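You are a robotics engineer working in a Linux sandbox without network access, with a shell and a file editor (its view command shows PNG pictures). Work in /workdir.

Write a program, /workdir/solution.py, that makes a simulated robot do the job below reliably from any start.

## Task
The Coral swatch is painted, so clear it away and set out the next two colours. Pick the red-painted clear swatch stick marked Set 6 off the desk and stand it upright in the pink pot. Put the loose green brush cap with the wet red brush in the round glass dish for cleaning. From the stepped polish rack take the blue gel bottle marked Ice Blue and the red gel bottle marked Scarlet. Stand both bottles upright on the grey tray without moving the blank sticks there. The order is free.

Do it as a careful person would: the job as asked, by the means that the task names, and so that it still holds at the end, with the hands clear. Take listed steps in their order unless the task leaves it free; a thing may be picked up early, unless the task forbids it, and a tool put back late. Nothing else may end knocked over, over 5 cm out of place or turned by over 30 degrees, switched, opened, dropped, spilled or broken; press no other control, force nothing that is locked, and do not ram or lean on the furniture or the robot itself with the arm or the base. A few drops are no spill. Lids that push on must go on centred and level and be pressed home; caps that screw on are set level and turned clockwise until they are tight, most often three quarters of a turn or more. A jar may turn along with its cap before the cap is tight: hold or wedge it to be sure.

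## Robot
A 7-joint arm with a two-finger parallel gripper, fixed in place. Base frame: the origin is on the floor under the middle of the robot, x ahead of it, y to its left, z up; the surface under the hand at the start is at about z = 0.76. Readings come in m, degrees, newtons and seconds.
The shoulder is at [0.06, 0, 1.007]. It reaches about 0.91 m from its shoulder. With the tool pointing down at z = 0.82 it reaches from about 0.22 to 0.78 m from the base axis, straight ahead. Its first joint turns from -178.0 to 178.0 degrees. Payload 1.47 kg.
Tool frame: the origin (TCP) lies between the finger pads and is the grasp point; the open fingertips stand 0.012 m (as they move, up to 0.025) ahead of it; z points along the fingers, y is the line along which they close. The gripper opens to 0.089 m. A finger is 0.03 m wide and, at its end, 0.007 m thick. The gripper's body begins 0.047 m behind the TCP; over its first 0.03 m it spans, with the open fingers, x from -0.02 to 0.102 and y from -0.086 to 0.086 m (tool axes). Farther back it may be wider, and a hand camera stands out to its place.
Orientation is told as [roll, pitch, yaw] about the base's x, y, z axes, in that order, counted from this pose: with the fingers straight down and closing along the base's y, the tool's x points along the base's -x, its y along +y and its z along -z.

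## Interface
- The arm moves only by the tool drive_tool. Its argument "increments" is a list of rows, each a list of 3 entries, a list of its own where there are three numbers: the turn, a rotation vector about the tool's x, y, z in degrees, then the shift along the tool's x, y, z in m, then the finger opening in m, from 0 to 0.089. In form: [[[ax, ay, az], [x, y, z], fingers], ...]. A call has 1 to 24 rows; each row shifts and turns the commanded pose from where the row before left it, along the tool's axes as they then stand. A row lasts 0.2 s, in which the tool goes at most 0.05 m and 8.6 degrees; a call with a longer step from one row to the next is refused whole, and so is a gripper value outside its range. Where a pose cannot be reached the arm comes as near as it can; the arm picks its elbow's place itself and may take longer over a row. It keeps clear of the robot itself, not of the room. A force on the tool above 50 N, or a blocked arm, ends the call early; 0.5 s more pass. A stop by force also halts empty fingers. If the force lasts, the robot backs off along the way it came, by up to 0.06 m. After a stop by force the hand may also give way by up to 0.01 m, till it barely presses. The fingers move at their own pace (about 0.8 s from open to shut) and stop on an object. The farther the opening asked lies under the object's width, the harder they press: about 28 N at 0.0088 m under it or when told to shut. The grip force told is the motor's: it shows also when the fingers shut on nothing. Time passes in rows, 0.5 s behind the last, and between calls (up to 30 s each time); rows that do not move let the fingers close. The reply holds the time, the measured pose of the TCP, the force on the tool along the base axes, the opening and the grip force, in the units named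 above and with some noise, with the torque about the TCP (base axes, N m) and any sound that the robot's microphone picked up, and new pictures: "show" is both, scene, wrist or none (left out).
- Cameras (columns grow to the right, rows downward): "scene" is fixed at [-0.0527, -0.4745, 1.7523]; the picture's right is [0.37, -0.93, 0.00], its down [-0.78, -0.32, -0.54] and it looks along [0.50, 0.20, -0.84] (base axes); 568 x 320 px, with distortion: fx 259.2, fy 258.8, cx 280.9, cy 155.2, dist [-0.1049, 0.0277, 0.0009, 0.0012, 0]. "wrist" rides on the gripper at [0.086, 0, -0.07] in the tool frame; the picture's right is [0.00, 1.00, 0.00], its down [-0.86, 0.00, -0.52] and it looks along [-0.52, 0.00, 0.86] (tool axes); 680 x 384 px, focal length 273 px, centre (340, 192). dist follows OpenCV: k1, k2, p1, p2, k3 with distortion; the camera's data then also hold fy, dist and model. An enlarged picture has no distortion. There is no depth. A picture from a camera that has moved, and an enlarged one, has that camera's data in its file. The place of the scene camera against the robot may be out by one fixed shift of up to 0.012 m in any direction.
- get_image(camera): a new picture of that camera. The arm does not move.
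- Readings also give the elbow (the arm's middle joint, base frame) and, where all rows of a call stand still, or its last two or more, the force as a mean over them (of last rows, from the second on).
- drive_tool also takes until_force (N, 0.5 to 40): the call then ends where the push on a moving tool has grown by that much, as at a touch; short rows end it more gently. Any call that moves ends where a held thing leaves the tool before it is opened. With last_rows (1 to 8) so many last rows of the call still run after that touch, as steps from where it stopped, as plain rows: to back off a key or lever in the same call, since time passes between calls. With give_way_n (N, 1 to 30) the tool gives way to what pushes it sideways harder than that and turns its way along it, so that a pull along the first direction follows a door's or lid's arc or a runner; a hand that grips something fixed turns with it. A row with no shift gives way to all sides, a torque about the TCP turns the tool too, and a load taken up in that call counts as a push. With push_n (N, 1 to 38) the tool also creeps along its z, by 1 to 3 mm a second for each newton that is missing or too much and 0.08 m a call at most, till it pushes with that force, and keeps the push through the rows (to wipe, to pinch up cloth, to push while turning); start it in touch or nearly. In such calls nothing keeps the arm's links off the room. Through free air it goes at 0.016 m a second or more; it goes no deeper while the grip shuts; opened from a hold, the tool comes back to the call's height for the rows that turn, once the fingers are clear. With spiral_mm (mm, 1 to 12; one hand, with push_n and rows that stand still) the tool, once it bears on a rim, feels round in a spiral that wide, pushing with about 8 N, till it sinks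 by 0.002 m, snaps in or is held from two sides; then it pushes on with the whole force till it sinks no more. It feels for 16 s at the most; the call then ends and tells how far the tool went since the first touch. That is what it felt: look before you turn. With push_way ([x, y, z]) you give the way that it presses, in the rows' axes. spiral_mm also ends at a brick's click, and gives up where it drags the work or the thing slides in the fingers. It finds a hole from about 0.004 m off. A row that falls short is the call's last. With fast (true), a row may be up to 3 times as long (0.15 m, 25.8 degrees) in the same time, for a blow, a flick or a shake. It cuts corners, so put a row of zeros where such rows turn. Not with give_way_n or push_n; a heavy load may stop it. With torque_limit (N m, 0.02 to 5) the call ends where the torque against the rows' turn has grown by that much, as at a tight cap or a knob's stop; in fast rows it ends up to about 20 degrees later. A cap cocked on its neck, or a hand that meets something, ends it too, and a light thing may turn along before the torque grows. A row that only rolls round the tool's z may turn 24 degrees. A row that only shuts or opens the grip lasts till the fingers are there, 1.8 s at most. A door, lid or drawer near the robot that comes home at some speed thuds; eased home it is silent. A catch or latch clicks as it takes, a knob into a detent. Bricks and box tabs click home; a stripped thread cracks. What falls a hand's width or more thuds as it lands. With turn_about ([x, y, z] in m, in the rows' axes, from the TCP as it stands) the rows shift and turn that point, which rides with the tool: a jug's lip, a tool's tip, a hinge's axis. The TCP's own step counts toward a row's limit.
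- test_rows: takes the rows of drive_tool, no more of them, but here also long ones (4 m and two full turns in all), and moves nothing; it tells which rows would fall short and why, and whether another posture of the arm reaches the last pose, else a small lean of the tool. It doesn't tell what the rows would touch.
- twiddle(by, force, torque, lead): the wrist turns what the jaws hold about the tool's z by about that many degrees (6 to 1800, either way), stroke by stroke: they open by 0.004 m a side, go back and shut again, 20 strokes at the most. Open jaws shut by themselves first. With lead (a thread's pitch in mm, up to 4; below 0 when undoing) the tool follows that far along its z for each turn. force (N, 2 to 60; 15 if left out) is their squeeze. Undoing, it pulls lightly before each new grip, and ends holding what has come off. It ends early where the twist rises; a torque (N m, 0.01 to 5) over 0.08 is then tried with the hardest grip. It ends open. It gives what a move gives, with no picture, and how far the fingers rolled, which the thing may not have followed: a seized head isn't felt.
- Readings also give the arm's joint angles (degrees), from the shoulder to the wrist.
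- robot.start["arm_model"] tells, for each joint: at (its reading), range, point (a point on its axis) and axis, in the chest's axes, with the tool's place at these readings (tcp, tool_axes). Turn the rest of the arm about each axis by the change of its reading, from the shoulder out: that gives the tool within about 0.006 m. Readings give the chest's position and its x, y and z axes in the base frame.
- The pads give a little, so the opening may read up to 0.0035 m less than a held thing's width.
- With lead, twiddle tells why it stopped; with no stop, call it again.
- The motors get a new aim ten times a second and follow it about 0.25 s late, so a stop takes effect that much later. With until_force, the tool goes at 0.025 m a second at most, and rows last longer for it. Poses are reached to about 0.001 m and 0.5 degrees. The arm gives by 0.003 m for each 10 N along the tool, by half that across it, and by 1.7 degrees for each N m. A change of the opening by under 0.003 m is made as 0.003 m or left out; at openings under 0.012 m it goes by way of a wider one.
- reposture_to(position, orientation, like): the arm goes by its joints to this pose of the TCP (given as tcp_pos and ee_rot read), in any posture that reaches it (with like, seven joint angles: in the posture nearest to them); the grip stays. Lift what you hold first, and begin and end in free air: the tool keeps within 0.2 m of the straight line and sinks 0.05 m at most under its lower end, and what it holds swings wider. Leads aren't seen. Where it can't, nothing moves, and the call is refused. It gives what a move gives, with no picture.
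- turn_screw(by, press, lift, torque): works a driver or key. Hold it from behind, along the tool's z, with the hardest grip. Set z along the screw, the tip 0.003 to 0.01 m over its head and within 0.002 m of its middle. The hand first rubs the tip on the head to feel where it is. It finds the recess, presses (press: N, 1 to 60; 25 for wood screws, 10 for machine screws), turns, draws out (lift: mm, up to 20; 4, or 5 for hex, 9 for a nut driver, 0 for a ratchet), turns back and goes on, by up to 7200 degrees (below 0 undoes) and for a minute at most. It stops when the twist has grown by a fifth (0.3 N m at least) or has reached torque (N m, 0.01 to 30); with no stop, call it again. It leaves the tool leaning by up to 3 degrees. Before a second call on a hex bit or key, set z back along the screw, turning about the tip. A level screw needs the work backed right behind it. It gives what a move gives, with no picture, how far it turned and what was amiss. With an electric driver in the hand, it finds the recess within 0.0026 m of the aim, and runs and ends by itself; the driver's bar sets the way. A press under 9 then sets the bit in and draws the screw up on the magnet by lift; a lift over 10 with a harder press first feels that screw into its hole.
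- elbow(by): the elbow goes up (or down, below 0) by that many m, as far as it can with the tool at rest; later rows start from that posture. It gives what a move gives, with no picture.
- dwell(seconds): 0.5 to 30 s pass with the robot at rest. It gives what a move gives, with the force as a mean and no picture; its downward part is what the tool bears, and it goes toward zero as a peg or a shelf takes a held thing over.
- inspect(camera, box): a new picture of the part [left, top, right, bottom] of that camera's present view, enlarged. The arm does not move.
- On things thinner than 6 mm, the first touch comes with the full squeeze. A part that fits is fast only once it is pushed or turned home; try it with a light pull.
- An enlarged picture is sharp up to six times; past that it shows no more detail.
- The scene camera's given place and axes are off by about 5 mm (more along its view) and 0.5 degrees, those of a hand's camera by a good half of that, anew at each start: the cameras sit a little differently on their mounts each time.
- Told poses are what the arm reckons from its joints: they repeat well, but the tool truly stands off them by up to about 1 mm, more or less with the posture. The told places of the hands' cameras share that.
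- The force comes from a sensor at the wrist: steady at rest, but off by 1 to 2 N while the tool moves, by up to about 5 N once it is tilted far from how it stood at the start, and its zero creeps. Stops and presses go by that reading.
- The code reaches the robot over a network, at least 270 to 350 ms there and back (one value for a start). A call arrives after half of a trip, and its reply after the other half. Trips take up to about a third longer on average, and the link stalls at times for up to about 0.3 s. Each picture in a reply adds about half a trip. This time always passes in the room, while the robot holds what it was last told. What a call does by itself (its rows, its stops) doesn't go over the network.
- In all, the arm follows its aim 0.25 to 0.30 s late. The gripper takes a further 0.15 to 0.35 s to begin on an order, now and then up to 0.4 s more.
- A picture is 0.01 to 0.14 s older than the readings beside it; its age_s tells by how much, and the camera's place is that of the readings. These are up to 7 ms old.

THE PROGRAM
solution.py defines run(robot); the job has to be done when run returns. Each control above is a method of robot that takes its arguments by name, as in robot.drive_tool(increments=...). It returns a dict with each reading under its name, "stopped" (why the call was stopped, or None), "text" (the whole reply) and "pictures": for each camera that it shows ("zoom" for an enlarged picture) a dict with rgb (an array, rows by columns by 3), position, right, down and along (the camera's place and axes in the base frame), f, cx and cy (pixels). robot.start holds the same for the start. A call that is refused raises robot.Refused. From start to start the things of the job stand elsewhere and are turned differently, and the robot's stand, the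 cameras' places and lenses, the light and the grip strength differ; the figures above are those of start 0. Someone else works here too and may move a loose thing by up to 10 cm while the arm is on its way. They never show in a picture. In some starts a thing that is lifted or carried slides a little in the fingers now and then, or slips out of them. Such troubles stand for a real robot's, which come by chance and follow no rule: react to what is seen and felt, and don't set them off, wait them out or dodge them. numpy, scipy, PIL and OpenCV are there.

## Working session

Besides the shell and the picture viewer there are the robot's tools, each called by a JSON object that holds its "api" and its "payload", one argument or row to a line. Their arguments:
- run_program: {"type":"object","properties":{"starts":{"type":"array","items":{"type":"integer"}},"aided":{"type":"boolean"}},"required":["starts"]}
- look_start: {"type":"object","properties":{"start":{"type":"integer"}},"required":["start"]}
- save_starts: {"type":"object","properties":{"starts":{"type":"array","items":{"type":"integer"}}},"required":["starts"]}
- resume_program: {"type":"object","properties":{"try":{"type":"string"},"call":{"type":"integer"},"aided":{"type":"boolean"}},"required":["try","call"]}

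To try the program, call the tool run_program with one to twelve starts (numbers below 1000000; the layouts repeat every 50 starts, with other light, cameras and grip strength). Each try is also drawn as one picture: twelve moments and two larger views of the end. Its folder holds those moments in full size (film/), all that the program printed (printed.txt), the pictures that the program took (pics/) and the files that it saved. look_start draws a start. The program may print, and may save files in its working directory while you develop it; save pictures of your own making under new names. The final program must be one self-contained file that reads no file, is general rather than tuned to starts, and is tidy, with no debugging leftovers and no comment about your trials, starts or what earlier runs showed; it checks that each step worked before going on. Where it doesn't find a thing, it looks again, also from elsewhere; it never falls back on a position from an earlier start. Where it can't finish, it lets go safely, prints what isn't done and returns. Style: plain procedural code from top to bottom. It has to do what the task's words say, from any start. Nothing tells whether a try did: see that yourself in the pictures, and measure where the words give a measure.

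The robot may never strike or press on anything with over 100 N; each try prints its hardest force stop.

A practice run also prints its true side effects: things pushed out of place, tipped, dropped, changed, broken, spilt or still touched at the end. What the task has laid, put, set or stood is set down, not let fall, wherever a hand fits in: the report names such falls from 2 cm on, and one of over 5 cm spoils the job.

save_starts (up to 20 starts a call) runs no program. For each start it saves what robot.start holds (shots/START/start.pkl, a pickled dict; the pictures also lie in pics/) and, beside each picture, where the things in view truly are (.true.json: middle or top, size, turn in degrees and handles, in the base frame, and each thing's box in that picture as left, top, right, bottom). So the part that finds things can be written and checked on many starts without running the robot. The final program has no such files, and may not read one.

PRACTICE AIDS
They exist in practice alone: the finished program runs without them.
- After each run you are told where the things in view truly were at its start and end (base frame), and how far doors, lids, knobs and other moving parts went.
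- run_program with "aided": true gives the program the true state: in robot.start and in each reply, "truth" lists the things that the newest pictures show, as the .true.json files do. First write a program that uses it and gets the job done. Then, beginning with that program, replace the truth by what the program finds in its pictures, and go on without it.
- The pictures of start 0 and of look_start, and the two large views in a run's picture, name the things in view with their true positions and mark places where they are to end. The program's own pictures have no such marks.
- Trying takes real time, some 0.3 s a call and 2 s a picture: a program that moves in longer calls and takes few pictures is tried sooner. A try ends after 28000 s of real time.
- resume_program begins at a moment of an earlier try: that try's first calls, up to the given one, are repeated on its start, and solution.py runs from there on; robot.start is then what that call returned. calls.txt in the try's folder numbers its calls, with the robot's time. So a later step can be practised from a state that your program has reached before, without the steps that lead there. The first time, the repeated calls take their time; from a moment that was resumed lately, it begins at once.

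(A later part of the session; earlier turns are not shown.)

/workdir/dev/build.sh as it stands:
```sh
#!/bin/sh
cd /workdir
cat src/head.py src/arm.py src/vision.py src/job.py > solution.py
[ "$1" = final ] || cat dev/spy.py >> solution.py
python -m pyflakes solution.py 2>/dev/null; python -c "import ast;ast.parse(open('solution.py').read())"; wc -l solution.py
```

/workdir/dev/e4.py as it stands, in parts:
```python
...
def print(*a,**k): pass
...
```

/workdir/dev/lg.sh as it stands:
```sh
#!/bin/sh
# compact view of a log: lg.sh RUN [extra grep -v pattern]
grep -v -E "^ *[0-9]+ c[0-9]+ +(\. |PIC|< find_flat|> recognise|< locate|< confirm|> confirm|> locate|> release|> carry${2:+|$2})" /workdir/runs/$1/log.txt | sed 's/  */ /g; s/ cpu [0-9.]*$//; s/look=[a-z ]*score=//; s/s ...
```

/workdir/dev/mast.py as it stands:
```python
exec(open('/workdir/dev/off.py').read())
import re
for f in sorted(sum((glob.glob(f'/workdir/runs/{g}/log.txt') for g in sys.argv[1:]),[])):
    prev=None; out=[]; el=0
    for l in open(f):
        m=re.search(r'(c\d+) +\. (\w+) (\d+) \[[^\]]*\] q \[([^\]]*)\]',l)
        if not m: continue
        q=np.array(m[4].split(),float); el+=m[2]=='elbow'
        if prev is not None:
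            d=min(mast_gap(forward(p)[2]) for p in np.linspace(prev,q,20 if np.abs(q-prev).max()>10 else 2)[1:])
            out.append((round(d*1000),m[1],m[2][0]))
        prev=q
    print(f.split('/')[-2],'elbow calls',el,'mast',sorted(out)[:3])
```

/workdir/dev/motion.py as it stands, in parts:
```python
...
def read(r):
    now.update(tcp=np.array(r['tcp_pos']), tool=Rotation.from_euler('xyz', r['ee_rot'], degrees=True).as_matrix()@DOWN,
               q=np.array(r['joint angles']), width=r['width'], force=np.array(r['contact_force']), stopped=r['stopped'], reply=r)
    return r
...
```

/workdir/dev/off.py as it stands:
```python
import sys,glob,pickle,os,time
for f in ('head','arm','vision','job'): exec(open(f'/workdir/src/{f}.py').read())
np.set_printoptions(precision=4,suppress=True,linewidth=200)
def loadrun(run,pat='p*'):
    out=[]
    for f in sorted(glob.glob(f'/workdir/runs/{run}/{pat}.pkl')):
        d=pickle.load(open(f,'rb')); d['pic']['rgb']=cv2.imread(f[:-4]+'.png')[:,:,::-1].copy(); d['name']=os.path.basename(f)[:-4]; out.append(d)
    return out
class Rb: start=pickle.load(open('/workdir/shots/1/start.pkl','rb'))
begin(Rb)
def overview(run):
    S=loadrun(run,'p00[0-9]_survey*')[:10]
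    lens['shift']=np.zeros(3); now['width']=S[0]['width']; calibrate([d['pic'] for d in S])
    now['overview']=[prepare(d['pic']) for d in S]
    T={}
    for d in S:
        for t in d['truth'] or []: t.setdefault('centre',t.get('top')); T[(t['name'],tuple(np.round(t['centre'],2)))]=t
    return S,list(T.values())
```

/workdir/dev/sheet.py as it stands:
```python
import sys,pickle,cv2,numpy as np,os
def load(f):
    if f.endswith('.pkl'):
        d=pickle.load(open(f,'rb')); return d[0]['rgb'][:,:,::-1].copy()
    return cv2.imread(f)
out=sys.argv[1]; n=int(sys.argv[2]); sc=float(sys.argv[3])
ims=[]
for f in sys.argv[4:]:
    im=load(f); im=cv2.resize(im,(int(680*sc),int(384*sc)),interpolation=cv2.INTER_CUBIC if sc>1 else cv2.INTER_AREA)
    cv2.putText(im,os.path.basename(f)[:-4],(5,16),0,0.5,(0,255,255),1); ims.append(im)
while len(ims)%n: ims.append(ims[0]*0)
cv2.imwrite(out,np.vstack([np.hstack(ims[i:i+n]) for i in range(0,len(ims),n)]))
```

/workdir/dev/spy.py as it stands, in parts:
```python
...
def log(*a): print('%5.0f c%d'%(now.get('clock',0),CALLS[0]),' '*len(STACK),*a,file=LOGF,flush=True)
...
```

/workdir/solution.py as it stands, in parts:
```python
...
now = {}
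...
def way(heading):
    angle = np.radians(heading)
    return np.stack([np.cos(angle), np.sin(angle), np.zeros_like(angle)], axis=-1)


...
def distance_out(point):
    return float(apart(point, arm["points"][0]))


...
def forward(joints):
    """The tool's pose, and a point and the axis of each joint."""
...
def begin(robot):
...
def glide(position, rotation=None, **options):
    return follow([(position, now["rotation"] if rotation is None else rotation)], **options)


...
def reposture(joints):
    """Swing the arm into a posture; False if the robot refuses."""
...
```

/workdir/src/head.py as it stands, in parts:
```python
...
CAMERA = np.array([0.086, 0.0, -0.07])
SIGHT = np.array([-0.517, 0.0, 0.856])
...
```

```bash
cd /workdir; python dev/mast.py '037*'; python dev/sm.py '037*' | cut -c1-600; grep -n -B4 "fell short" runs/037_start65/log.txt | sed 's/  */ /g' | cut -c1-170 | head -60
```

```text
037_start10 elbow calls 6 mast [(91, 'c42', 'r'), (93, 'c43', 'd'), (93, 'c47', 'd')]
037_start113 elbow calls 6 mast [(108, 'c4', 'r'), (111, 'c42', 'r'), (122, 'c2', 'd')]
037_start52 elbow calls 5 mast [(93, 'c42', 'r'), (96, 'c43', 'd'), (96, 'c47', 'd')]
037_start64 elbow calls 6 mast [(93, 'c36', 'r'), (99, 'c44', 'r'), (99, 'c45', 'd')]
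037_start65 elbow calls 10 mast [(96, 'c215', 'r'), (96, 'c508', 'r'), (98, 'c178', 'd')]
037_start10 po0.64 di0.68 st0.96 ca0.78 tr0.81 bl0.74 re0.77 | pinch_0.066_52@c46 foot26,0,75 foot25,0,75 lean13(0.86) cap_is_done=F@c127 cap_is_done=F@c133 lean13(0.86)
     inhand ['-14. -2. 19. t54', '-10. 1. 28. t52', '-15. 0. 24. t0', '-15. -0. 22. t0'] down ['0.8235', '0.8223']
037_start113 po0.70 di0.85 st0.86 ca0.81 tr0.83!! bl0.72 re0.71 | pinch_0.066_52@c46 foot27,2,78 foot28,1,78 lean14(0.89) lean14(0.89)
     inhand ['-13. 1. 20. t51', '-17. 1. 22. t0', '-17. 1. 22. t0', '-18. 1. 20. t0'] down ['0.8246', '0.8235']
037_start52 po0.68 di0.81 st0.93 ca0.82 tr0.83 bl0.74 re0.76 | pinch_0.066_52@c46 left_the_tool@c82 left_the_tool@c83 left_the_tool@c84 recover_stick@c84 pinch_0.066_52@c100 foot26,-0,76 foot24,1,75 lean12(0.89) lean12(0.88)
     inhand ['-14. 0. 20. t52', '-19. -0. 25. t0', '-17. 1. 24. t0'] down ['0.8264', '0.8255']
037_start64 po0.61 di0.80 st0.96 ca0.83 tr0.83 bl0.73 re0.72 | pinch_0.066_45@c48 left_the_tool@c68 foot31,-0,70 foot32,-3,70 lean9(0.89) lean9(0.90)
     inhand ['-11. -1. 20. t52', '-16. 0. 24. t0', '-16. -0. 23. t0'] down ['0.8241', '0.8235']
037_start65 po0.67 di0.75 st0.96 ca0.79 tr0.78 bl0.69! re0.73 | pinch_0.066_45@c48 left_the_tool@c68 left_the_tool@c69 recover_stick@c92 pinch_0.066_52@c132 foot27,1,77 foot26,1,76 lean11(0.92) recover_blue@c246 left_the_tool@c288 recover_blue@c288 recover_blue@c313 recover_blue@c338 recover_blue@c363 recover_blue@c388 recover_blue@c413 recover_blue@c438 lean11(0.91) recover_blue@c526
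     inhand ['-15. -0. 21. t52', '-16. 0. 21. t0', '-18. 0. 24. t0'] down ['0.8273', '0.8223', '0.8259']
566- 537 c312 < fit_disc pic blue [0.8504 0.1736 0.8337] = (0.9285,[0.8513 0.1739 0.8304]) cpu 0.0
567- 537 c312 < recognise = {look=blue score=0.7336 place=[0.8513 0.1739 0.8304] heading=0} TRUE [0.85, 0.174, 0.785] yaw -116.0 tilt 0 cpu 0.1
568- 537 c312 < confirm = {look=blue score=0.7336 place=[0.8513 0.1739 0.8304] heading=0} cpu 0.1
569- 541 c313 . drive 7 [0.8441 0.1735 0.8437] q [ -15. 64. 38. 69. -115. 13. 82.] F [-0.2, 1.0, 15.8] w 0.0315 0.0 
570: 541 c313 ! take_standing the arm fell short
--
572- 541 c313 > release 0.0435 [0. 0. 0.03]
573- 543 c314 . drive 1 [0.8447 0.1734 0.8437] q [ -15. 64. 38. 69. -115. 13. 82.] F [-0.1, -0.3, 1.4] w 0.0437 0.0 
574- 544 c315 . drive 2 [0.8447 0.1734 0.8437] q [ -15. 64. 38. 69. -115. 13. 82.] F [-0.1, -0.3, 1.5] w 0.0437 0.0 
575- 546 c316 . drive 4 [0.8423 0.1712 0.8566] q [ -16. 62. 38. 71. -106. 13. 75.] F [0.2, -0.6, -0.6] w 0.0437 0.1 
576: 546 c316 ! release the arm fell short
--
618- 574 c337 < fit_disc pic blue [0.8504 0.1739 0.8336] = (0.9307,[0.8513 0.1741 0.8306]) cpu 0.0
619- 574 c337 < recognise = {look=blue score=0.7419 place=[0.8513 0.1741 0.8306] heading=0} TRUE [0.85, 0.174, 0.785] yaw -116.0 tilt 0 cpu 0.1
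620- 574 c337 < confirm = {look=blue score=0.7419 place=[0.8513 0.1741 0.8306] heading=0} cpu 0.1
621- 578 c338 . drive 7 [0.8437 0.1742 0.8435] q [ -16. 65. 38. 69. -114. 13. 80.] F [-0.2, 0.8, 15.0] w 0.0323 0.0 
622: 578 c338 ! take_standing the arm fell short
--
624- 578 c338 > release 0.0443 [0. 0. 0.03]
625- 580 c339 . drive 1 [0.8438 0.1742 0.8434] q [ -16. 64. 38. 69. -114. 13. 81.] F [0.1, -0.3, 1.8] w 0.0443 0.4 
626- 581 c340 . drive 2 [0.8438 0.1742 0.8434] q [ -16. 64. 38. 69. -114. 13. 81.] F [0.1, -0.3, 1.8] w 0.0443 0.1 
627- 582 c341 . drive 4 [0.8418 0.1714 0.857 ] q [ -16. 62. 38. 72. -106. 13. 75.] F [0.1, -0.2, -0.9] w 0.0443 0.0 
628: 582 c341 ! release the arm fell short
--
670- 610 c362 < fit_disc pic blue [0.8506 0.174 0.8331] = (0.9298,[0.8512 0.1743 0.8305]) cpu 0.0
671- 610 c362 < recognise = {look=blue score=0.7452 place=[0.8512 0.1743 0.8305] heading=0} TRUE [0.85, 0.174, 0.785] yaw -116.0 tilt 0 cpu 0.1
672- 610 c362 < confirm = {look=blue score=0.7452 place=[0.8512 0.1743 0.8305] heading=0} cpu 0.1
673- 613 c363 . drive 7 [0.8446 0.1746 0.8437] q [ -15. 65. 38. 69. -113. 13. 80.] F [-0.3, 0.9, 15.1] w 0.0319 0.0 
674: 613 c363 ! take_standing the arm fell short
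--
676- 613 c363 > release 0.0439 [0. 0. 0.03]
677- 615 c364 . drive 1 [0.8447 0.1747 0.8435] q [ -15. 64. 38. 69. -114. 13. 80.] F [0.1, -0.4, 1.6] w 0.0441 0.4 
678- 616 c365 . drive 2 [0.8447 0.1747 0.8435] q [ -15. 64. 38. 69. -114. 13. 80.] F [0.1, -0.5, 1.5] w 0.0441 0.0 
679- 618 c366 . drive 4 [0.8425 0.1715 0.8574] q [ -16. 62. 38. 71. -106. 13. 74.] F [0.2, -0.3, -0.5] w 0.0441 0.1 
680: 618 c366 ! release the arm fell short
--
722- 647 c387 < fit_disc pic blue [0.8504 0.1736 0.8335] = (0.9314,[0.8513 0.1739 0.8304]) cpu 0.0
723- 647 c387 < recognise = {look=blue score=0.7364 place=[0.8513 0.1739 0.8304] heading=0} TRUE [0.85, 0.174, 0.785] yaw -116.0 tilt 0 cpu 0.1
724- 647 c387 < confirm = {look=blue score=0.7364 place=[0.8513 0.1739 0.8304] heading=0} cpu 0.1
725- 650 c388 . drive 7 [0.8442 0.1743 0.8436] q [ -15. 65. 38. 69. -114. 13. 80.] F [-0.8, 1.5, 15.2] w 0.0323 0.1 
726: 650 c388 ! take_standing the arm fell short
--
728- 650 c388 > release 0.0443 [0. 0. 0.03]
729- 652 c389 . drive 1 [0.8445 0.1744 0.8436] q [ -15. 64. 38. 69. -114. 13. 81.] F [0.0, 0.2, 1.5] w 0.0443 0.5 
730- 654 c390 . drive 2 [0.8445 0.1744 0.8435] q [ -15. 64. 38. 69. -114. 13. 81.] F [-0.1, 0.3, 1.6] w 0.0443 0.1 
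731- 656 c391 . drive 4 [0.8424 0.1715 0.8568] q [ -16. 62. 38. 71. -106. 12. 75.] F [0.0, -0.1, -0.7] w 0.0443 0.1 
732: 656 c391 ! release the arm fell short
--
774- 683 c412 < fit_disc pic blue [0.8503 0.1737 0.8336] = (0.9329,[0.8513 0.174 0.8304]) cpu 0.0
775- 683 c412 < recognise = {look=blue score=0.7396 place=[0.8513 0.174 0.8304] heading=0} TRUE [0.85, 0.174, 0.785] yaw -116.0 tilt 0 cpu 0.1
776- 683 c412 < confirm = {look=blue score=0.7396 place=[0.8513 0.174 0.8304] heading=0} cpu 0.1
777- 686 c413 . drive 7 [0.8437 0.1739 0.8432] q [ -16. 65. 38. 69. -114. 13. 80.] F [-0.3, 1.7, 15.6] w 0.0319 0.1 
778: 686 c413 ! take_standing the arm fell short
--
780- 686 c413 > release 0.0439 [0. 0. 0.03]
781- 688 c414 . drive 1 [0.8439 0.174 0.8431] q [ -15. 64. 38. 69. -115. 13. 81.] F [-0.2, -0.2, 1.5] w 0.0441 0.2 
782- 689 c415 . drive 2 [0.8439 0.174 0.8431] q [ -15. 64. 38. 69. -115. 13. 81.] F [-0.1, -0.3, 1.7] w 0.0441 0.0 
783- 691 c416 . drive 4 [0.8418 0.171 0.8565] q [ -16. 62. 38. 71. -106. 12. 74.] F [0.0, -0.2, -0.4] w 0.0441 0.0 
784: 691 c416 ! release the arm fell short
--
```

```bash
cd /workdir && awk '$2>="c232" && $2<="c290" && length($2)==4' runs/037_start65/log.txt | grep -v "PIC\|find_flat\|> recog\|fit_disc\|confirm" | sed 's/  */ /g' | cut -c1-170 | head -90
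```

```text
 386 c232 < recognise = {look=blue score=0.7465 place=[0.841 0.1785 0.8303] heading=0} TRUE [0.84, 0.179, 0.785] yaw -121.0 tilt 0 cpu 0.1
 390 c233 . drive 7 [0.8311 0.176 0.8267] q [ -17. 65. 39. 72. -117. 12. 83.] F [0.1, -0.2, -0.6] w 0.0319 0.1 
 390 c235 < recognise = {look=blue score=0.7168 place=[0.841 0.1784 0.8297] heading=0} TRUE [0.84, 0.179, 0.785] yaw -121.0 tilt 0 cpu 0.1
 392 c236 . drive 1 [0.8311 0.176 0.8271] q [ -17. 64. 39. 72. -117. 13. 83.] F [0.2, -0.2, -0.6] w 0.0151 24.8 
 394 c237 . drive 2 [0.8311 0.176 0.8271] q [ -17. 64. 39. 72. -117. 13. 83.] F [0.0, -0.3, -0.7] w 0.0151 25.1 
 394 c237 < take_standing = (55,[0.0077 0. 0.0066]) cpu 0.4
 397 c238 . drive 10 [0.7138 0.1491 0.9082] q [ -34. 37. 48. 106. -129. 13. 104.] F [0.2, -0.2, -0.6] w 0.0151 24.7 
 397 c238 > carry [ 0.5242 -0.6295 0.8254] R[-54. 55.] 0.165 (0.56,0.56) False
 399 c239 . drive 5 [0.6055 0.1229 0.9238] q [ -61. 20. 70. 127. -145. 12. 128.] F [0.2, -0.3, -0.7] w 0.0151 24.7 
 400 c240 . elbow 0 [0.6058 0.1228 0.9241] q [ -54. 16. 64. 126. -151. 9. 138.] F [0.3, -0.2, -0.5] w 0.0151 25.2 
 403 c241 . drive 10 [ 0.5867 -0.1965 0.9241] q [ -84. 15. 60. 125. -152. 9. 139.] F [0.1, -1.1, -1.1] w 0.0151 24.8 
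 404 c242 . elbow 0 [ 0.5867 -0.1972 0.9245] q [ -63. 10. 40. 123. -165. 6. 158.] F [0.0, -1.0, -1.3] w 0.0151 25.8 
 407 c243 . drive 10 [ 0.396 -0.4532 0.9234] q [-114. 15. 58. 124. -153. 9. 141.] F [0.7, -1.6, -0.9] w 0.0151 25.2 
 409 c244 . elbow 0 [ 0.396 -0.4537 0.9233] q [ -91. 10. 36. 123. -166. 6. 160.] F [0.2, -2.1, -1.0] w 0.0151 25.1 
 412 c245 . drive 7 [ 0.5295 -0.6309 0.9228] q [ -41. 59. -40. 53. -109. -29. 136.] F [0.1, -2.1, -0.5] w 0.0151 24.7 
 413 c246 . drive 4 [ 0.5296 -0.632 0.859 ] q [ -54. 56. -12. 65. -108. -12. 112.] F [0.1, -1.9, -1.0] w 0.0151 25.3 
 413 c246 > recover blue
 413 c246 > carry [0.8314 0.1763 0.8272] R[13. 55.] 0.17 (0.46,0.56) False
 419 c247 . drive 24 [ 0.4585 -0.5382 0.9296] q [-21. 35. -50. 114. -54. -30. 66.] F [0.0, -2.3, -1.2] w 0.0151 25.0 
 423 c248 . drive 14 [ 0.3937 -0.45 0.9289] q [ 5. 26. -72. 141. -41. -38. 49.] F [0.3, -2.2, -0.8] w 0.0151 24.8 
 425 c249 . elbow 0 [ 0.3933 -0.4503 0.929 ] q [-31. 11. -27. 145. -12. -31. 12.] F [0.1, -1.8, -1.2] w 0.0151 25.3 
 430 c250 . drive 24 [ 0.519 -0.3164 0.93 ] q [-17. 10. -19. 146. -6. -31. 7.] F [0.0, -1.5, -1.3] w 0.0151 24.4 
 435 c251 . drive 18 [ 0.5852 -0.1941 0.9303] q [ -9. 10. -13. 146. -4. -31. 5.] F [0.5, -1.5, -1.4] w 0.0151 24.3 
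 441 c252 . drive 24 [ 0.6183 -0.0136 0.9297] q [ 3. 10. -4. 146. -1. -31. 1.] F [0.3, -1.0, -1.3] w 0.0151 25.1 
 445 c253 . drive 18 [0.6084 0.1243 0.9298] q [ 12. 10. 2. 145. 2. -30. -2.] F [0.0, -0.5, -0.7] w 0.0151 25.0 
 451 c254 . drive 24 [0.7945 0.1656 0.9319] q [ 14. 37. -0. 100. 4. -12. -3.] F [0.1, -0.6, -0.8] w 0.0151 25.1 
 453 c255 . drive 5 [0.833 0.1744 0.932 ] q [14. 44. -1. 88. 4. -7. -3.] F [-0.3, -0.2, -1.1] w 0.0151 25.2 
 456 c256 . drive 10 [0.8341 0.1738 0.8588] q [ 13. 52. 0. 87. 3. -14. -3.] F [0.1, -0.3, -0.9] w 0.0151 25.6 
 456 c256 > set_down 0.09716 1.5
 460 c257 . drive 24 [0.8338 0.1735 0.8274] q [ 13. 56. 0. 85. 3. -17. -3.] F [0.4, -0.4, 0.3] w 0.0151 24.7 stopped in row 19: the force on the tool changed by as much 
 462 c258 . drive 5 [0.8338 0.1735 0.8273] q [ 13. 56. 0. 85. 3. -17. -3.] F [0.4, -0.2, 0.5] w 0.0151 24.8 stopped in row 4: the force on the tool changed by as much a 
 462 c258 < set_down = True cpu 0.0
 462 c258 > release 0.0271 [0. 0. 0.03]
 464 c259 . drive 1 [0.8338 0.1735 0.8273] q [ 13. 56. 0. 85. 3. -17. -3.] F [0.3, -0.3, -0.3] w 0.0265 0.0 
 465 c260 . drive 2 [0.8338 0.1735 0.8274] q [ 13. 56. 0. 85. 3. -17. -3.] F [0.2, -0.4, -0.3] w 0.0265 0.1 
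 467 c261 . drive 4 [0.8334 0.1736 0.8569] q [ 13. 52. 0. 87. 3. -14. -3.] F [0.3, -0.4, -0.4] w 0.0265 0.0 
 468 c262 . drive 4 [0.8325 0.1744 0.98 ] q [14. 39. -2. 88. 3. -2. -2.] F [-0.1, -0.1, -0.8] w 0.0265 0.1 
 468 c262 > choose_spot True
 468 c262 > locate tray
 471 c263 . repos 0 [ 0.5554 -0.5703 0.9804] q [-48. 36. -1. 76. 1. 36. -1.] F [0.1, -1.3, -0.8] w 0.0265 0.0 
 472 c264 . drive 1 [ 0.5567 -0.5696 0.9795] q [-48. 37. -1. 76. 1. 36. -1.] F [0.0, -1.3, -0.6] w 0.0265 0.0 
 474 c265 . drive 1 [ 0.5567 -0.5697 0.9797] q [-48. 37. -1. 76. 1. 36. -1.] F [0.1, -1.4, -0.9] w 0.0888 0.1 
 475 c266 . drive 2 [ 0.5567 -0.5697 0.9797] q [-48. 37. -1. 76. 1. 36. -1.] F [0.1, -1.4, -0.9] w 0.0888 0.1 
 476 c267 . drive 2 [ 0.556 -0.5693 0.9306] q [-48. 39. -2. 80. 1. 30. -0.] F [0.3, -1.7, -0.2] w 0.0888 0.0 
 476 c269 < recognise = {look=tray score=0.8255 place=[ 0.5806 -0.5973 0.764 ] heading=-0.2} TRUE [0.58, -0.595, 0.764] yaw -90.0 tilt 0 cpu 0.5
 476 c269 < locate = {look=tray score=0.8255 place=[ 0.5806 -0.5973 0.764 ] heading=-0.2} cpu 0.5
 476 c269 < choose_spot = [ 0.5296 -0.6373 0.764 ] cpu 0.5
 476 c269 > locate blue
 479 c270 . drive 2 [ 0.5569 -0.5696 0.9801] q [-48. 37. -2. 75. 1. 38. -0.] F [-0.1, -0.9, -1.3] w 0.0888 0.0 
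 483 c271 . repos 0 [0.7427 0.1552 0.9814] q [ -39. 38. 57. 102. -101. 17. 75.] F [-0.1, -0.4, -0.7] w 0.0888 0.0 
 485 c272 . drive 1 [0.7423 0.1561 0.9815] q [ -39. 38. 57. 102. -101. 17. 75.] F [-0.1, -0.2, -0.9] w 0.0888 0.1 
 486 c273 . drive 1 [0.7426 0.1556 0.9811] q [ -39. 38. 57. 102. -101. 16. 74.] F [0.0, -0.3, -0.5] w 0.0888 0.1 
 486 c275 < recognise = {look=blue score=0.7624 place=[0.8433 0.1759 0.8327] heading=0} TRUE [0.843, 0.176, 0.785] yaw -122.0 tilt 0 cpu 0.1
 486 c275 < locate = {look=blue score=0.7624 place=[0.8433 0.1759 0.8327] heading=0} cpu 0.2
 486 c275 > take_standing blue
 489 c276 . repos 0 [0.767 0.1587 0.9806] q [-29. 37. 45. 96. -93. 12. 71.] F [0.1, -0.3, -0.6] w 0.0888 0.0 
 490 c277 . drive 1 [0.7667 0.1587 0.9802] q [-29. 37. 45. 96. -94. 12. 71.] F [0.0, -0.5, -0.7] w 0.0888 0.0 
 492 c278 . drive 1 [0.7668 0.1587 0.9803] q [-29. 37. 45. 96. -94. 12. 71.] F [0.2, -0.5, -0.5] w 0.0315 0.0 
 493 c279 . drive 2 [0.7668 0.1587 0.9803] q [-29. 37. 45. 96. -94. 12. 71.] F [0.1, -0.4, -0.7] w 0.0315 0.0 
 495 c280 . drive 3 [0.8066 0.1671 0.8754] q [ -21. 54. 40. 82. -114. 13. 85.] F [0.4, -0.4, -0.5] w 0.0315 0.0 
 495 c282 < recognise = {look=blue score=0.744 place=[0.8439 0.1754 0.8302] heading=0} TRUE [0.843, 0.176, 0.785] yaw -122.0 tilt 0 cpu 0.1
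 498 c283 . drive 7 [0.8341 0.1733 0.8265] q [ -16. 65. 38. 71. -116. 13. 82.] F [0.0, -0.2, -0.4] w 0.0315 0.2 
 498 c285 < recognise = {look=blue score=0.7197 place=[0.8441 0.1754 0.8296] heading=0} TRUE [0.843, 0.176, 0.785] yaw -122.0 tilt 0 cpu 0.1
 501 c286 . drive 1 [0.8341 0.173 0.8266] q [ -16. 65. 38. 71. -116. 13. 82.] F [0.2, -0.2, -0.4] w 0.0151 25.4 
 502 c287 . drive 2 [0.8341 0.173 0.8266] q [ -16. 65. 38. 71. -116. 13. 82.] F [0.2, -0.3, -0.4] w 0.0151 24.8 
 502 c287 < take_standing = (55,[0.0078 0. 0.0067]) cpu 0.4
 504 c288 . drive 4 [0.8338 0.173 0.8965] q [ -18. 57. 40. 76. -100. 13. 70.] F [0.2, -0.2, -0.8] w 0.0 20.4 stopped in row 4: the held thing left the tool; the commande 
 504 c288 > recover blue
 504 c288 > release 0.012 [0. 0. 0.03]
 506 c289 . drive 1 [0.8338 0.173 0.8964] q [ -18. 57. 40. 76. -101. 13. 70.] F [0.2, -0.6, -0.6] w 0.012 0.0 
 507 c290 . drive 2 [0.8338 0.173 0.8965] q [ -18. 57. 40. 76. -101. 13. 70.] F [0.2, -0.6, -0.7] w 0.012 0.1 
```

```bash
cd /workdir && grep -n "c31[0-3] .*PIC\|c30[0-9] .*PIC" runs/037_start65/log.txt | sed 's/  */ /g'; f=$(grep "c311 .*PIC" runs/037_start65/log.txt | awk '{print $4}'); g=$(grep "c234 .*PIC" runs/037_start65/log.txt | awk '{print $4}'); python - <<E
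import cv2,numpy as np
a=[cv2.resize(cv2.imread('runs/037_start65/%s.png'%n)[40:330,170:510],None,fx=2.2,fy=2.2,interpolation=cv2.INTER_CUBIC) for n in ('$g','$f')]
cv2.imwrite('/tmp/a.png',np.hstack(a))
E
dev/lg.sh 037_start65 | awk '$2>="c500" && length($2)==4' | head -30; dev/lg.sh 037_start10 | sed -n '/attempt cap/,/attempt blue/p'
```

```text
547: 529 c304 PIC p068_blue_locate_rec
549: 529 c305 PIC p069_blue_locate_rec_z
562: 537 c311 PIC p070_take_standing_confirm_rec
564: 537 c312 PIC p071_take_standing_confirm_rec_z
 816 c500 < find_stick_in_pot pic [0.4263 0.0721 0.835 ] = {0.9061 h181 lean=11.3 foot=[0.4138 0.0671 0.764 ] up=[-0.1959 -0.0035 0.9806]} TRUE [0.403, 0.067, 0.813] yaw 
 816 c500 < stick_in_pot = {0.9061 h181 lean=11.3 foot=[0.4138 0.0671 0.764 ] up=[-0.1959 -0.0035 0.9806]}
 816 c500 < attempt = True
 816 c500 > attempt cap fn fn True
 816 c500 > cap_is_done
 825 c506 < recognise = {0.7544 [ 0.2506 -0.2739 0.791 ] h0} TRUE [0.249, -0.273, 0.775] yaw -96.0 tilt 0
 825 c506 < cap_is_done = True
 825 c506 < attempt = True
 825 c506 > attempt blue fn fn False
 825 c506 > choose_spot True
 832 c512 < recognise = {0.8147 [ 0.5809 -0.5975 0.764 ] h-0.4} TRUE [0.58, -0.595, 0.764] yaw -90.0 tilt 0
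 832 c512 < choose_spot = [ 0.5314 -0.637 0.764 ]
 840 c518 < fit_disc pic blue [0.8457 0.1731 0.845 ] = (0.9499,[0.8505 0.1743 0.8333])
 840 c518 < recognise = {0.7456 [0.8505 0.1743 0.8333] h0} TRUE [0.85, 0.174, 0.785] yaw -116.0 tilt 0
 840 c518 > take_standing blue
 849 c525 < fit_disc pic blue [0.8505 0.1736 0.8333] = (0.926,[0.8513 0.1739 0.8306])
 849 c525 < recognise = {0.7359 [0.8513 0.1739 0.8306] h0} TRUE [0.85, 0.174, 0.785] yaw -116.0 tilt 0
 852 c526 ! take_standing the arm fell short
 852 c526 > recover blue
 857 c529 ! release the arm fell short
 857 c529 > choose_spot True
 867 c537 < recognise = {0.8136 [ 0.5811 -0.5973 0.764 ] h-0.4} TRUE [0.58, -0.595, 0.764] yaw -90.0 tilt 0
 867 c537 < choose_spot = [ 0.5296 -0.6368 0.764 ]
 875 c543 < fit_disc pic blue [0.8459 0.173 0.845 ] = (0.9559,[0.8507 0.1742 0.833 ])
 875 c543 < recognise = {0.7457 [0.8507 0.1742 0.833 ] h0} TRUE [0.85, 0.174, 0.785] yaw -116.0 tilt 0
 875 c543 > take_standing blue
 884 c550 < fit_disc pic blue [0.8506 0.1737 0.833 ] = (0.9235,[0.8512 0.174 0.8307])
 884 c550 < recognise = {0.7341 [0.8512 0.174 0.8307] h0} TRUE [0.85, 0.174, 0.785] yaw -116.0 tilt 0
 888 c553 < fit_disc pic blue [0.8512 0.1738 0.8307] = (0.9175,[0.8512 0.1738 0.8297])
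 888 c553 < recognise = {0.6871 [0.8512 0.1738 0.8297] h0} TRUE [0.85, 0.174, 0.785] yaw -116.0 tilt 0
 154 c85 > attempt cap fn fn False
 164 c91 < recognise = {0.8548 [ 0.3145 -0.5563 0.791 ] h0} TRUE [0.315, -0.556, 0.775] yaw 14.0 tilt 0
 178 c97 < recognise = {0.9144 [ 0.5696 -0.3487 0.768 ] h106.5} TRUE [0.566, -0.336, 0.768] yaw 16.0 tilt 90
 189 c105 < recognise = {0.8219 [ 0.5683 -0.3448 0.768 ] h106.5} TRUE [0.566, -0.336, 0.768] yaw 16.0 tilt 90
 204 c113 INHAND brush cap [-14. -2. 19.] tilt 54 w 0.0152
 204 c114 < recognise = {0.6797 [ 0.334 -0.5508 0.791 ] h0} TRUE [0.315, -0.556, 0.775] yaw 14.0 tilt 0
 216 c120 > cap_is_done
 223 c127 < recognise = {0.834 [ 0.3146 -0.556 0.791 ] h0} TRUE [0.315, -0.556, 0.775] yaw 14.0 tilt 0
 223 c127 < cap_is_done = False
 223 c127 > cap_is_done
 228 c133 < recognise = {0.8574 [ 0.3146 -0.5561 0.791 ] h0} TRUE [0.315, -0.556, 0.775] yaw 14.0 tilt 0
 228 c133 < cap_is_done = False
 234 c139 < recognise = {0.8599 [ 0.3146 -0.5562 0.791 ] h0} TRUE [0.315, -0.556, 0.775] yaw 14.0 tilt 0
 240 c145 < recognise = {0.9229 [ 0.3526 -0.6227 0.768 ] h277.5} TRUE [0.354, -0.634, 0.768] yaw 8.0 tilt 90
 254 c153 < recognise = {0.7822 [ 0.3533 -0.6262 0.768 ] h277.1} TRUE [0.354, -0.634, 0.768] yaw 8.0 tilt 90
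 274 c161 INHAND brush cap [-10. 1. 28.] tilt 52 w 0.0152
 274 c162 < recognise = {0.8796 [ 0.3145 -0.5559 0.791 ] h0} TRUE [0.315, -0.556, 0.775] yaw 14.0 tilt 0
 288 c168 > cap_is_done
 295 c175 < recognise = {0.7917 [ 0.3149 -0.5563 0.791 ] h0} TRUE [0.315, -0.556, 0.775] yaw 14.0 tilt 0
 295 c175 < cap_is_done = True
 295 c175 < attempt = True
 295 c175 > attempt blue fn fn False
 457 c283 > attempt cap fn fn True
 457 c283 > cap_is_done
 466 c289 < recognise = {0.8086 [ 0.3149 -0.5564 0.791 ] h0} TRUE [0.315, -0.556, 0.775] yaw 14.0 tilt 0
 466 c289 < cap_is_done = True
 466 c289 < attempt = True
 466 c289 > attempt blue fn fn True
```

View /tmp/a.png

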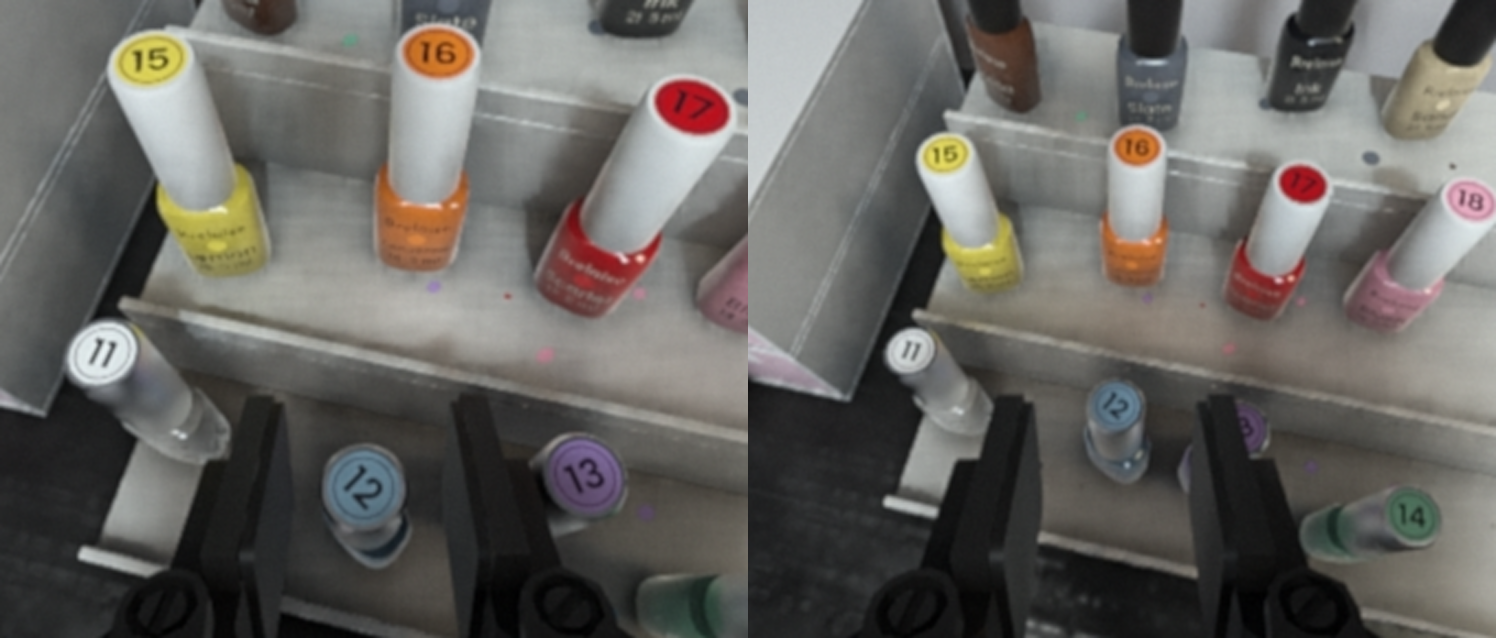

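```bash
cd /workdir && grep -n "c11[34] " runs/037_start10/log.txt | sed 's/  */ /g' | cut -c1-200; f=$(grep "c113 .*PIC" runs/037_start10/log.txt | awk '{print $4}'); g=$(grep "c114 .*PIC" runs/037_start10/log.txt | awk '{print $4}'); python dev/sheet.py /tmp/a.png 2 1.1 runs/037_start10/$f.png runs/037_start10/$g.png
```

```text
206: 204 c113 PIC p030_cap_confirm_rec
207: 204 c113 INHAND brush cap [-14. -2. 19.] tilt 54 w 0.0152
208: 204 c113 < find_flat pic dish [ 0.3145 -0.5563 0.791 ] 0.12 = {look=dish score=0.7889 place=[ 0.328 -0.5519 0.791 ] heading=0} cpu 0.1
209: 204 c114 PIC p031_cap_confirm_rec_z
210: 204 c114 < find_flat pic dish [ 0.328 -0.5519 0.791 ] 0.008 = {look=dish score=0.6797 place=[ 0.334 -0.5508 0.791 ] heading=0} cpu 0.1
211: 204 c114 < recognise = {look=dish score=0.6797 place=[ 0.334 -0.5508 0.791 ] heading=0} TRUE [0.315, -0.556, 0.775] yaw 14.0 tilt 0 cpu 0.2
212: 204 c114 < confirm = {look=dish score=0.6797 place=[ 0.334 -0.5508 0.791 ] heading=0} cpu 0.2
```

View /tmp/a.png

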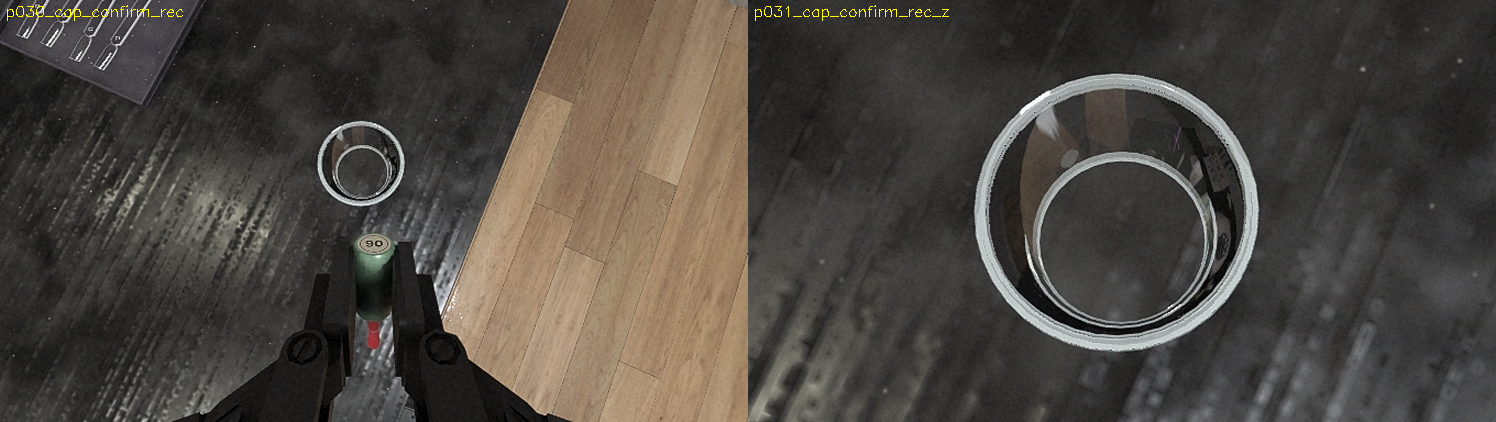

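```bash
cd /workdir && sed -n 197,220p runs/037_start10/log.txt | grep " \. " | sed 's/  */ /g' | cut -c1-150; cat > /tmp/t.py <<'E'
exec(open('/workdir/dev/off.py').read())
for d in loadrun('037_start10','p03[01]*'):
    p=d['pic']; print(d['name'],p['position'],p['along'],p.get('age_s'),d['tcp']+d['tool']@CAMERA,d['tool']@SIGHT)
E
python /tmp/t.py
```

```text
 195 c107 . drive 1 [ 0.5689 -0.3484 0.7881] q [-30. 40. -6. 90. 5. 50. 36.] F [-0.1, 0.2, 0.4] w 0.0152 20.6 
 196 c108 . drive 2 [ 0.5689 -0.3483 0.7881] q [-30. 40. -6. 90. 5. 50. 36.] F [-0.3, 0.0, 0.3] w 0.0152 19.3 
 199 c109 . drive 5 [ 0.5696 -0.3487 0.9 ] q [-29. 32. -7. 84. 4. 64. 37.] F [-0.4, 0.1, 0.1] w 0.0152 19.8 
 201 c110 . drive 6 [ 0.4283 -0.4367 0.9003] q [-33. 13. -16. 119. -6. 31. 26.] F [-0.7, 0.5, 0.5] w 0.0152 19.6 
 203 c111 . drive 6 [ 0.2812 -0.4777 0.9006] q [-57. 3. -7. 145. 4. -6. -3.] F [0.3, 0.8, 1.1] w 0.0152 19.7 
 204 c112 . drive 1 [ 0.2815 -0.4782 0.8999] q [-58. 3. -6. 145. 5. -6. -4.] F [2.8, 0.6, 1.3] w 0.0152 20.1 
 207 c115 . drive 7 [ 0.3357 -0.5545 0.8463] q [-59. 24. -4. 125. 7. -8. -3.] F [-0.7, 0.1, 0.9] w 0.0152 19.5 
 210 c116 . drive 22 [ 0.3357 -0.5552 0.8349] q [-59. 26. -3. 125. 7. -9. -3.] F [-1.0, 0.1, 1.0] w 0.0152 20.2 stopped in row 8: the force on the too
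 211 c117 . drive 1 [ 0.3357 -0.5553 0.8348] q [-59. 26. -3. 125. 7. -9. -3.] F [-1.0, 0.0, 1.1] w 0.0217 0.1 
 213 c118 . drive 2 [ 0.3357 -0.5553 0.8348] q [-59. 26. -3. 125. 7. -9. -3.] F [-0.9, 0.1, 1.1] w 0.0217 0.0 
 214 c119 . drive 5 [ 0.3226 -0.527 0.8741] q [-56. 16. -6. 132. 7. -6. -3.] F [-0.7, -0.2, 0.8] w 0.0217 0.0 
 216 c120 . drive 3 [ 0.3225 -0.5273 0.9805] q [-45. 3. -18. 128. -2. 11. 4.] F [-0.7, -0.1, 0.7] w 0.0217 0.1 
p030_cap_confirm_rec [ 0.292  -0.4996  1.0102] [ 0.0546 -0.1067 -0.9928] 0.096 [ 0.2923 -0.5006  1.008 ] [ 0.0457 -0.1087 -0.993 ]
p031_cap_confirm_rec_z [ 0.2958 -0.4979  1.0114] [ 0.0557 -0.1087 -0.9925] 0.093 [ 0.2923 -0.5006  1.008 ] [ 0.0457 -0.1087 -0.993 ]
```

```bash
cd /workdir && cat > dev/x7.py <<'E'
def _run(robot):
    begin(robot); now['opening']=0.005
    for i in range(6):
        p=robot.get_image(camera='wrist')['pictures']['wrist']; print(np.round(p['position'],4),np.round(p['along'],3))
    for i in range(4):
        r=robot.dwell(seconds=0.5); print(r['tcp_pos'],r['joint angles'],r['contact_force'])
E
dev/build.sh; cat dev/x7.py >> solution.py
```

```text
1309 solution.py
```

{"api": "resume_program", "payload": {
  "try": "037_start10",
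  "call": 112,
  "aided": true
}}

```text
start 10: the program ran to its end; ended at 212 s after 10 calls; force stops 0; side effects: gel/cap is still touched; picture: runs/038_start10/film.png
truly, at the start (base frame, m): swatch stick middle [0.364, -0.278, 0.762], turned -86.0 degrees; brush pot middle [0.406, 0.204, 0.798], turned 160.0 degrees; gel polish bottle middle [0.84, 0.179, 0.785], turned -121.0 degrees; swatch tray top [0.58, -0.595, 0.763], turned -90.0 degrees; gel polish bottle middle [0.908, 0.138, 0.817], turned -106.0 degrees; brush cap middle [0.566, -0.336, 0.768], turned 16.0 degrees; glass dish middle [0.315, -0.556, 0.775], turned 14.0 degrees; marker cap middle [0.517, -0.112, 0.766], turned 17.0 degrees; marker pen middle [0.501, -0.061, 0.766], turned 17.0 degrees; gel polish bottle middle [0.541, -0.232, 0.78], turned 44.0 degrees; gel polish box lid middle [0.614, -0.058, 0.779], turned to -0.0 degrees (shut 0.0, open 150.0); gel polish box middle [0.616, -0.057, 0.769], turned -72.0 degrees; ten second key middle [0.751, -0.162, 0.851], slid to -0.0 (shut 0.0, open 0.002); thirty second key middle [0.766, -0.18, 0.855], slid to -0.0 (shut 0.0, open 0.002); low heat key middle [0.757, -0.222, 0.851], slid to -0.0 (shut 0.0, open 0.002); mixing cup middle [0.679, -0.039, 0.768], turned -90.0 degrees
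truly, at the end (base frame, m): brush pot middle [0.406, 0.204, 0.798], turned 160.0 degrees; gel polish bottle middle [0.84, 0.179, 0.785], turned -121.0 degrees; swatch tray top [0.58, -0.595, 0.763], turned -90.0 degrees; gel polish bottle middle [0.908, 0.138, 0.817], turned -106.0 degrees; brush cap middle [0.299, -0.471, 0.875], turned 27.0 degrees; glass dish middle [0.315, -0.556, 0.775], turned 14.0 degrees; swatch stick middle [0.555, -0.597, 0.765], turned 86.0 degrees; swatch stick middle [0.582, -0.595, 0.765], turned 91.0 degrees; swatch tray middle [0.58, -0.595, 0.764], turned -90.0 degrees; swatch stick middle [0.609, -0.597, 0.765], turned 88.0 degrees; brush cap middle [0.646, -0.421, 0.794], turned -89.0 degrees; gel polish bottle middle [0.541, -0.232, 0.78], turned 44.0 degrees; base coat bottle middle [0.646, -0.421, 0.78], turned -89.0 degrees; swatch stick middle [0.636, -0.595, 0.765], turned 93.0 degrees; brush cap middle [0.673, -0.42, 0.794], turned 3.0 degrees; lint-free wipe middle [0.535, -0.752, 0.761], its own corners [[0.497, -0.726, 0.761], [0.511, -0.785, 0.761], [0.572, -0.779, 0.761], [0.558, -0.72, 0.761]], 100% lying open
truly, parts that move: gel polish box lid turns from 0 (shut) to 150 (open) degrees: -0 at the start, -0 to -0 on the way, -0 at the end; ten second key slides from 0 (shut) to 2 (open) mm: -0 at the start, -0 to -0 on the way, -0 at the end; thirty second key slides from 0 (shut) to 2 (open) mm: -0 at the start, -0 to -0 on the way, -0 at the end; low heat key slides from 0 (shut) to 2 (open) mm: -0 at the start, -0 to -0 on the way, -0 at the end; nail tip case lid turns from 0 (shut) to 115 (open) degrees: -0 at the start, -0 to -0 on the way, -0 at the end; sixty second key slides from 0 (shut) to 2 (open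) mm: -0 at the start, -0 to -0 on the way, -0 at the end
[ 0.2919 -0.4994  1.01  ] [ 0.055 -0.107 -0.993]
[ 0.2838 -0.5032  1.0078] [ 0.052 -0.102 -0.993]
[ 0.2783 -0.5058  1.0055] [ 0.048 -0.1   -0.994]
[ 0.2891 -0.503   1.0066] [ 0.04  -0.108 -0.993]
[ 0.3031 -0.4965  1.0111] [ 0.048 -0.115 -0.992]
[ 0.3131 -0.4894  1.0174] [ 0.066 -0.117 -0.991]
[0.2484, -0.4886, 0.889] [-59.3, 3.8, -8.2, 145.2, 5.3, -5.8, -4.1] [-26.8, -8.2, -7.5]
[0.2488, -0.4887, 0.8885] [-58.8, 3.9, -8.8, 145.2, 4.8, -5.8, -3.8] [-25.3, -7.7, -5.5]
[0.2483, -0.4886, 0.8891] [-59.4, 3.8, -8.1, 145.2, 5.3, -5.8, -4.2] [-27.3, -6.7, -7.5]
[0.2498, -0.4887, 0.8883] [-58.3, 4.0, -9.3, 145.2, 4.4, -5.8, -3.6] [-24.9, -9.2, -4.5]
t 212.0 pics 6 cpu 0
```

```bash
cd /workdir; cat > /tmp/t.py <<'E'
import re,glob,numpy as np
rows=[]
for f in sorted(glob.glob('/workdir/runs/0[23][0-9]_*/log.txt')):
    L=[l for l in open(f)]
    for i,l in enumerate(L):
        m=re.search(r'(c\d+) +\. (\w+) (\d+) \[([^\]]*)\] q \[([^\]]*)\] F \[([^\]]*)\]',l)
        if not m: continue
        p=np.array(m[4].split(),float); q=np.array(m[5].split(),float); F=np.array(m[6].split(','),float)
        rows.append((f.split('/')[-2],m[1],m[2],p,q,F))
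air=[r for r in rows if r[3][2]>0.87]
print(len(air))
for r in air:
    if np.linalg.norm(r[5][:2])>3.6 or r[2]=='dwell': print(r[0],r[1],r[2],r[4],r[5])
print('near singular:')
import collections
c=collections.Counter((int(r[4][1]//3*3),int(r[4][3]//10*10),int(r[4][5]//10*10)) for r in air if abs(r[4][1])<8)
print(sorted(c.items()))
E
python /tmp/t.py | cut -c1-2500 | tail -50
```

```text
5566
032_start55 c137 dwell [-62.   3.  -9. 144.   7.  -6.  -6.] [-2.7 -1.   0.4]
036_start61 c125 drive [ -6.  30. -58. 110. -39.  12.  76.] [-2.6 -2.5 -0.3]
036_start61 c211 drive [  16.   16.  -63.  126.  148.   10. -134.] [-2.7 -2.4 -1. ]
038_start10 c7 dwell [-59.   4.  -8. 145.   5.  -6.  -4.] [-26.8  -8.2  -7.5]
038_start10 c8 dwell [-59.   4.  -9. 145.   5.  -6.  -4.] [-25.3  -7.7  -5.5]
038_start10 c9 dwell [-59.   4.  -8. 145.   5.  -6.  -4.] [-27.3  -6.7  -7.5]
038_start10 c10 dwell [-58.   4.  -9. 145.   4.  -6.  -4.] [-24.9  -9.2  -4.5]
near singular:
[((-9, 120, 30), 2), ((-9, 120, 50), 1), ((-9, 120, 60), 4), ((-9, 120, 70), 4), ((-9, 120, 90), 1), ((-9, 130, 20), 31), ((-9, 130, 30), 9), ((-9, 130, 50), 1), ((-9, 140, 0), 1), ((-6, 110, 60), 7), ((-6, 110, 80), 1), ((-6, 110, 90), 1), ((-6, 120, 20), 14), ((-6, 120, 40), 1), ((-6, 120, 50), 2), ((-6, 120, 60), 14), ((-6, 120, 70), 1), ((-6, 120, 80), 2), ((-6, 120, 90), 4), ((-6, 130, 20), 22), ((-6, 130, 40), 1), ((-6, 130, 50), 3), ((-6, 130, 60), 1), ((-6, 130, 80), 2), ((-6, 140, 0), 5), ((-3, 110, 80), 1), ((-3, 110, 90), 3), ((-3, 120, 10), 180), ((-3, 120, 20), 42), ((-3, 120, 50), 28), ((-3, 120, 60), 3), ((-3, 120, 80), 4), ((-3, 130, 0), 4), ((-3, 130, 10), 16), ((-3, 130, 20), 30), ((-3, 140, -10), 1), ((-3, 140, 10), 1), ((-3, 150, -10), 1), ((0, 100, 70), 6), ((0, 110, 50), 2), ((0, 110, 70), 3), ((0, 110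, 90), 2), ((0, 120, 10), 1), ((0, 120, 20), 77), ((0, 120, 50), 13), ((0, 130, 0), 2), ((0, 130, 10), 14), ((0, 130, 30), 3), ((0, 130, 50), 1), ((0, 140, -10), 4), ((3, 110, 30), 1), ((3, 110, 70), 1), ((3, 110, 80), 2), ((3, 110, 90), 1), ((3, 120, -10), 1), ((3, 120, 10), 20), ((3, 120, 20), 76), ((3, 120, 50), 2), ((3, 120, 80), 4), ((3, 130, 10), 4), ((3, 130, 20), 3), ((3, 140, -10), 10), ((6, 100, 50), 3), ((6, 100, 70), 1), ((6, 100, 100), 1), ((6, 110, 10), 2), ((6, 110, 20), 4), ((6, 110, 70), 3), ((6, 120, -10), 1), ((6, 120, 10), 15), ((6, 120, 20), 44), ((6, 130, -10), 1), ((6, 130, 10), 1), ((6, 140, -10), 1)]
```

```bash
cd /workdir && cat > dev/x7.py <<'E'
def _run(robot):
    begin(robot)
    for q2,q4,q6 in [(3,145,20),(3,145,40),(10,146,-31),(3,130,-6),(3,115,-6),(15,135,-6),(-10,150,-6),(-3,150,10),(40,88,-2),(20,120,0),(8,140,-12),(3,145,-20),(0,137,3),(3,145,-6)]:
        q=np.array([-35,q2,-6,q4,5,q6,-4.]); p=forward(q)[0]
        if p[2]<0.87: print('low',q2,q4,q6,p); continue
        if not reposture(q): print('refused'); continue
        glide(now['position']+way(55)*0.02); glide(now['position']-way(55)*0.02)
        out=[]
        for wait in (0.5,4):
            robot.dwell(seconds=wait)
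            P=np.array([robot.dwell(seconds=s)['tcp_pos'] for s in (0.5,0.56,0.62,0.68,0.74)])
            out.append(round(1000*np.abs(P-now['position']).max(),1))
        print(q2,q4,q6,'r',round(distance_out(p),2),'z',round(p[2],2),out,now['joints'].round())
E
dev/build.sh; cat dev/x7.py >> solution.py
```

```text
1309 solution.py
```

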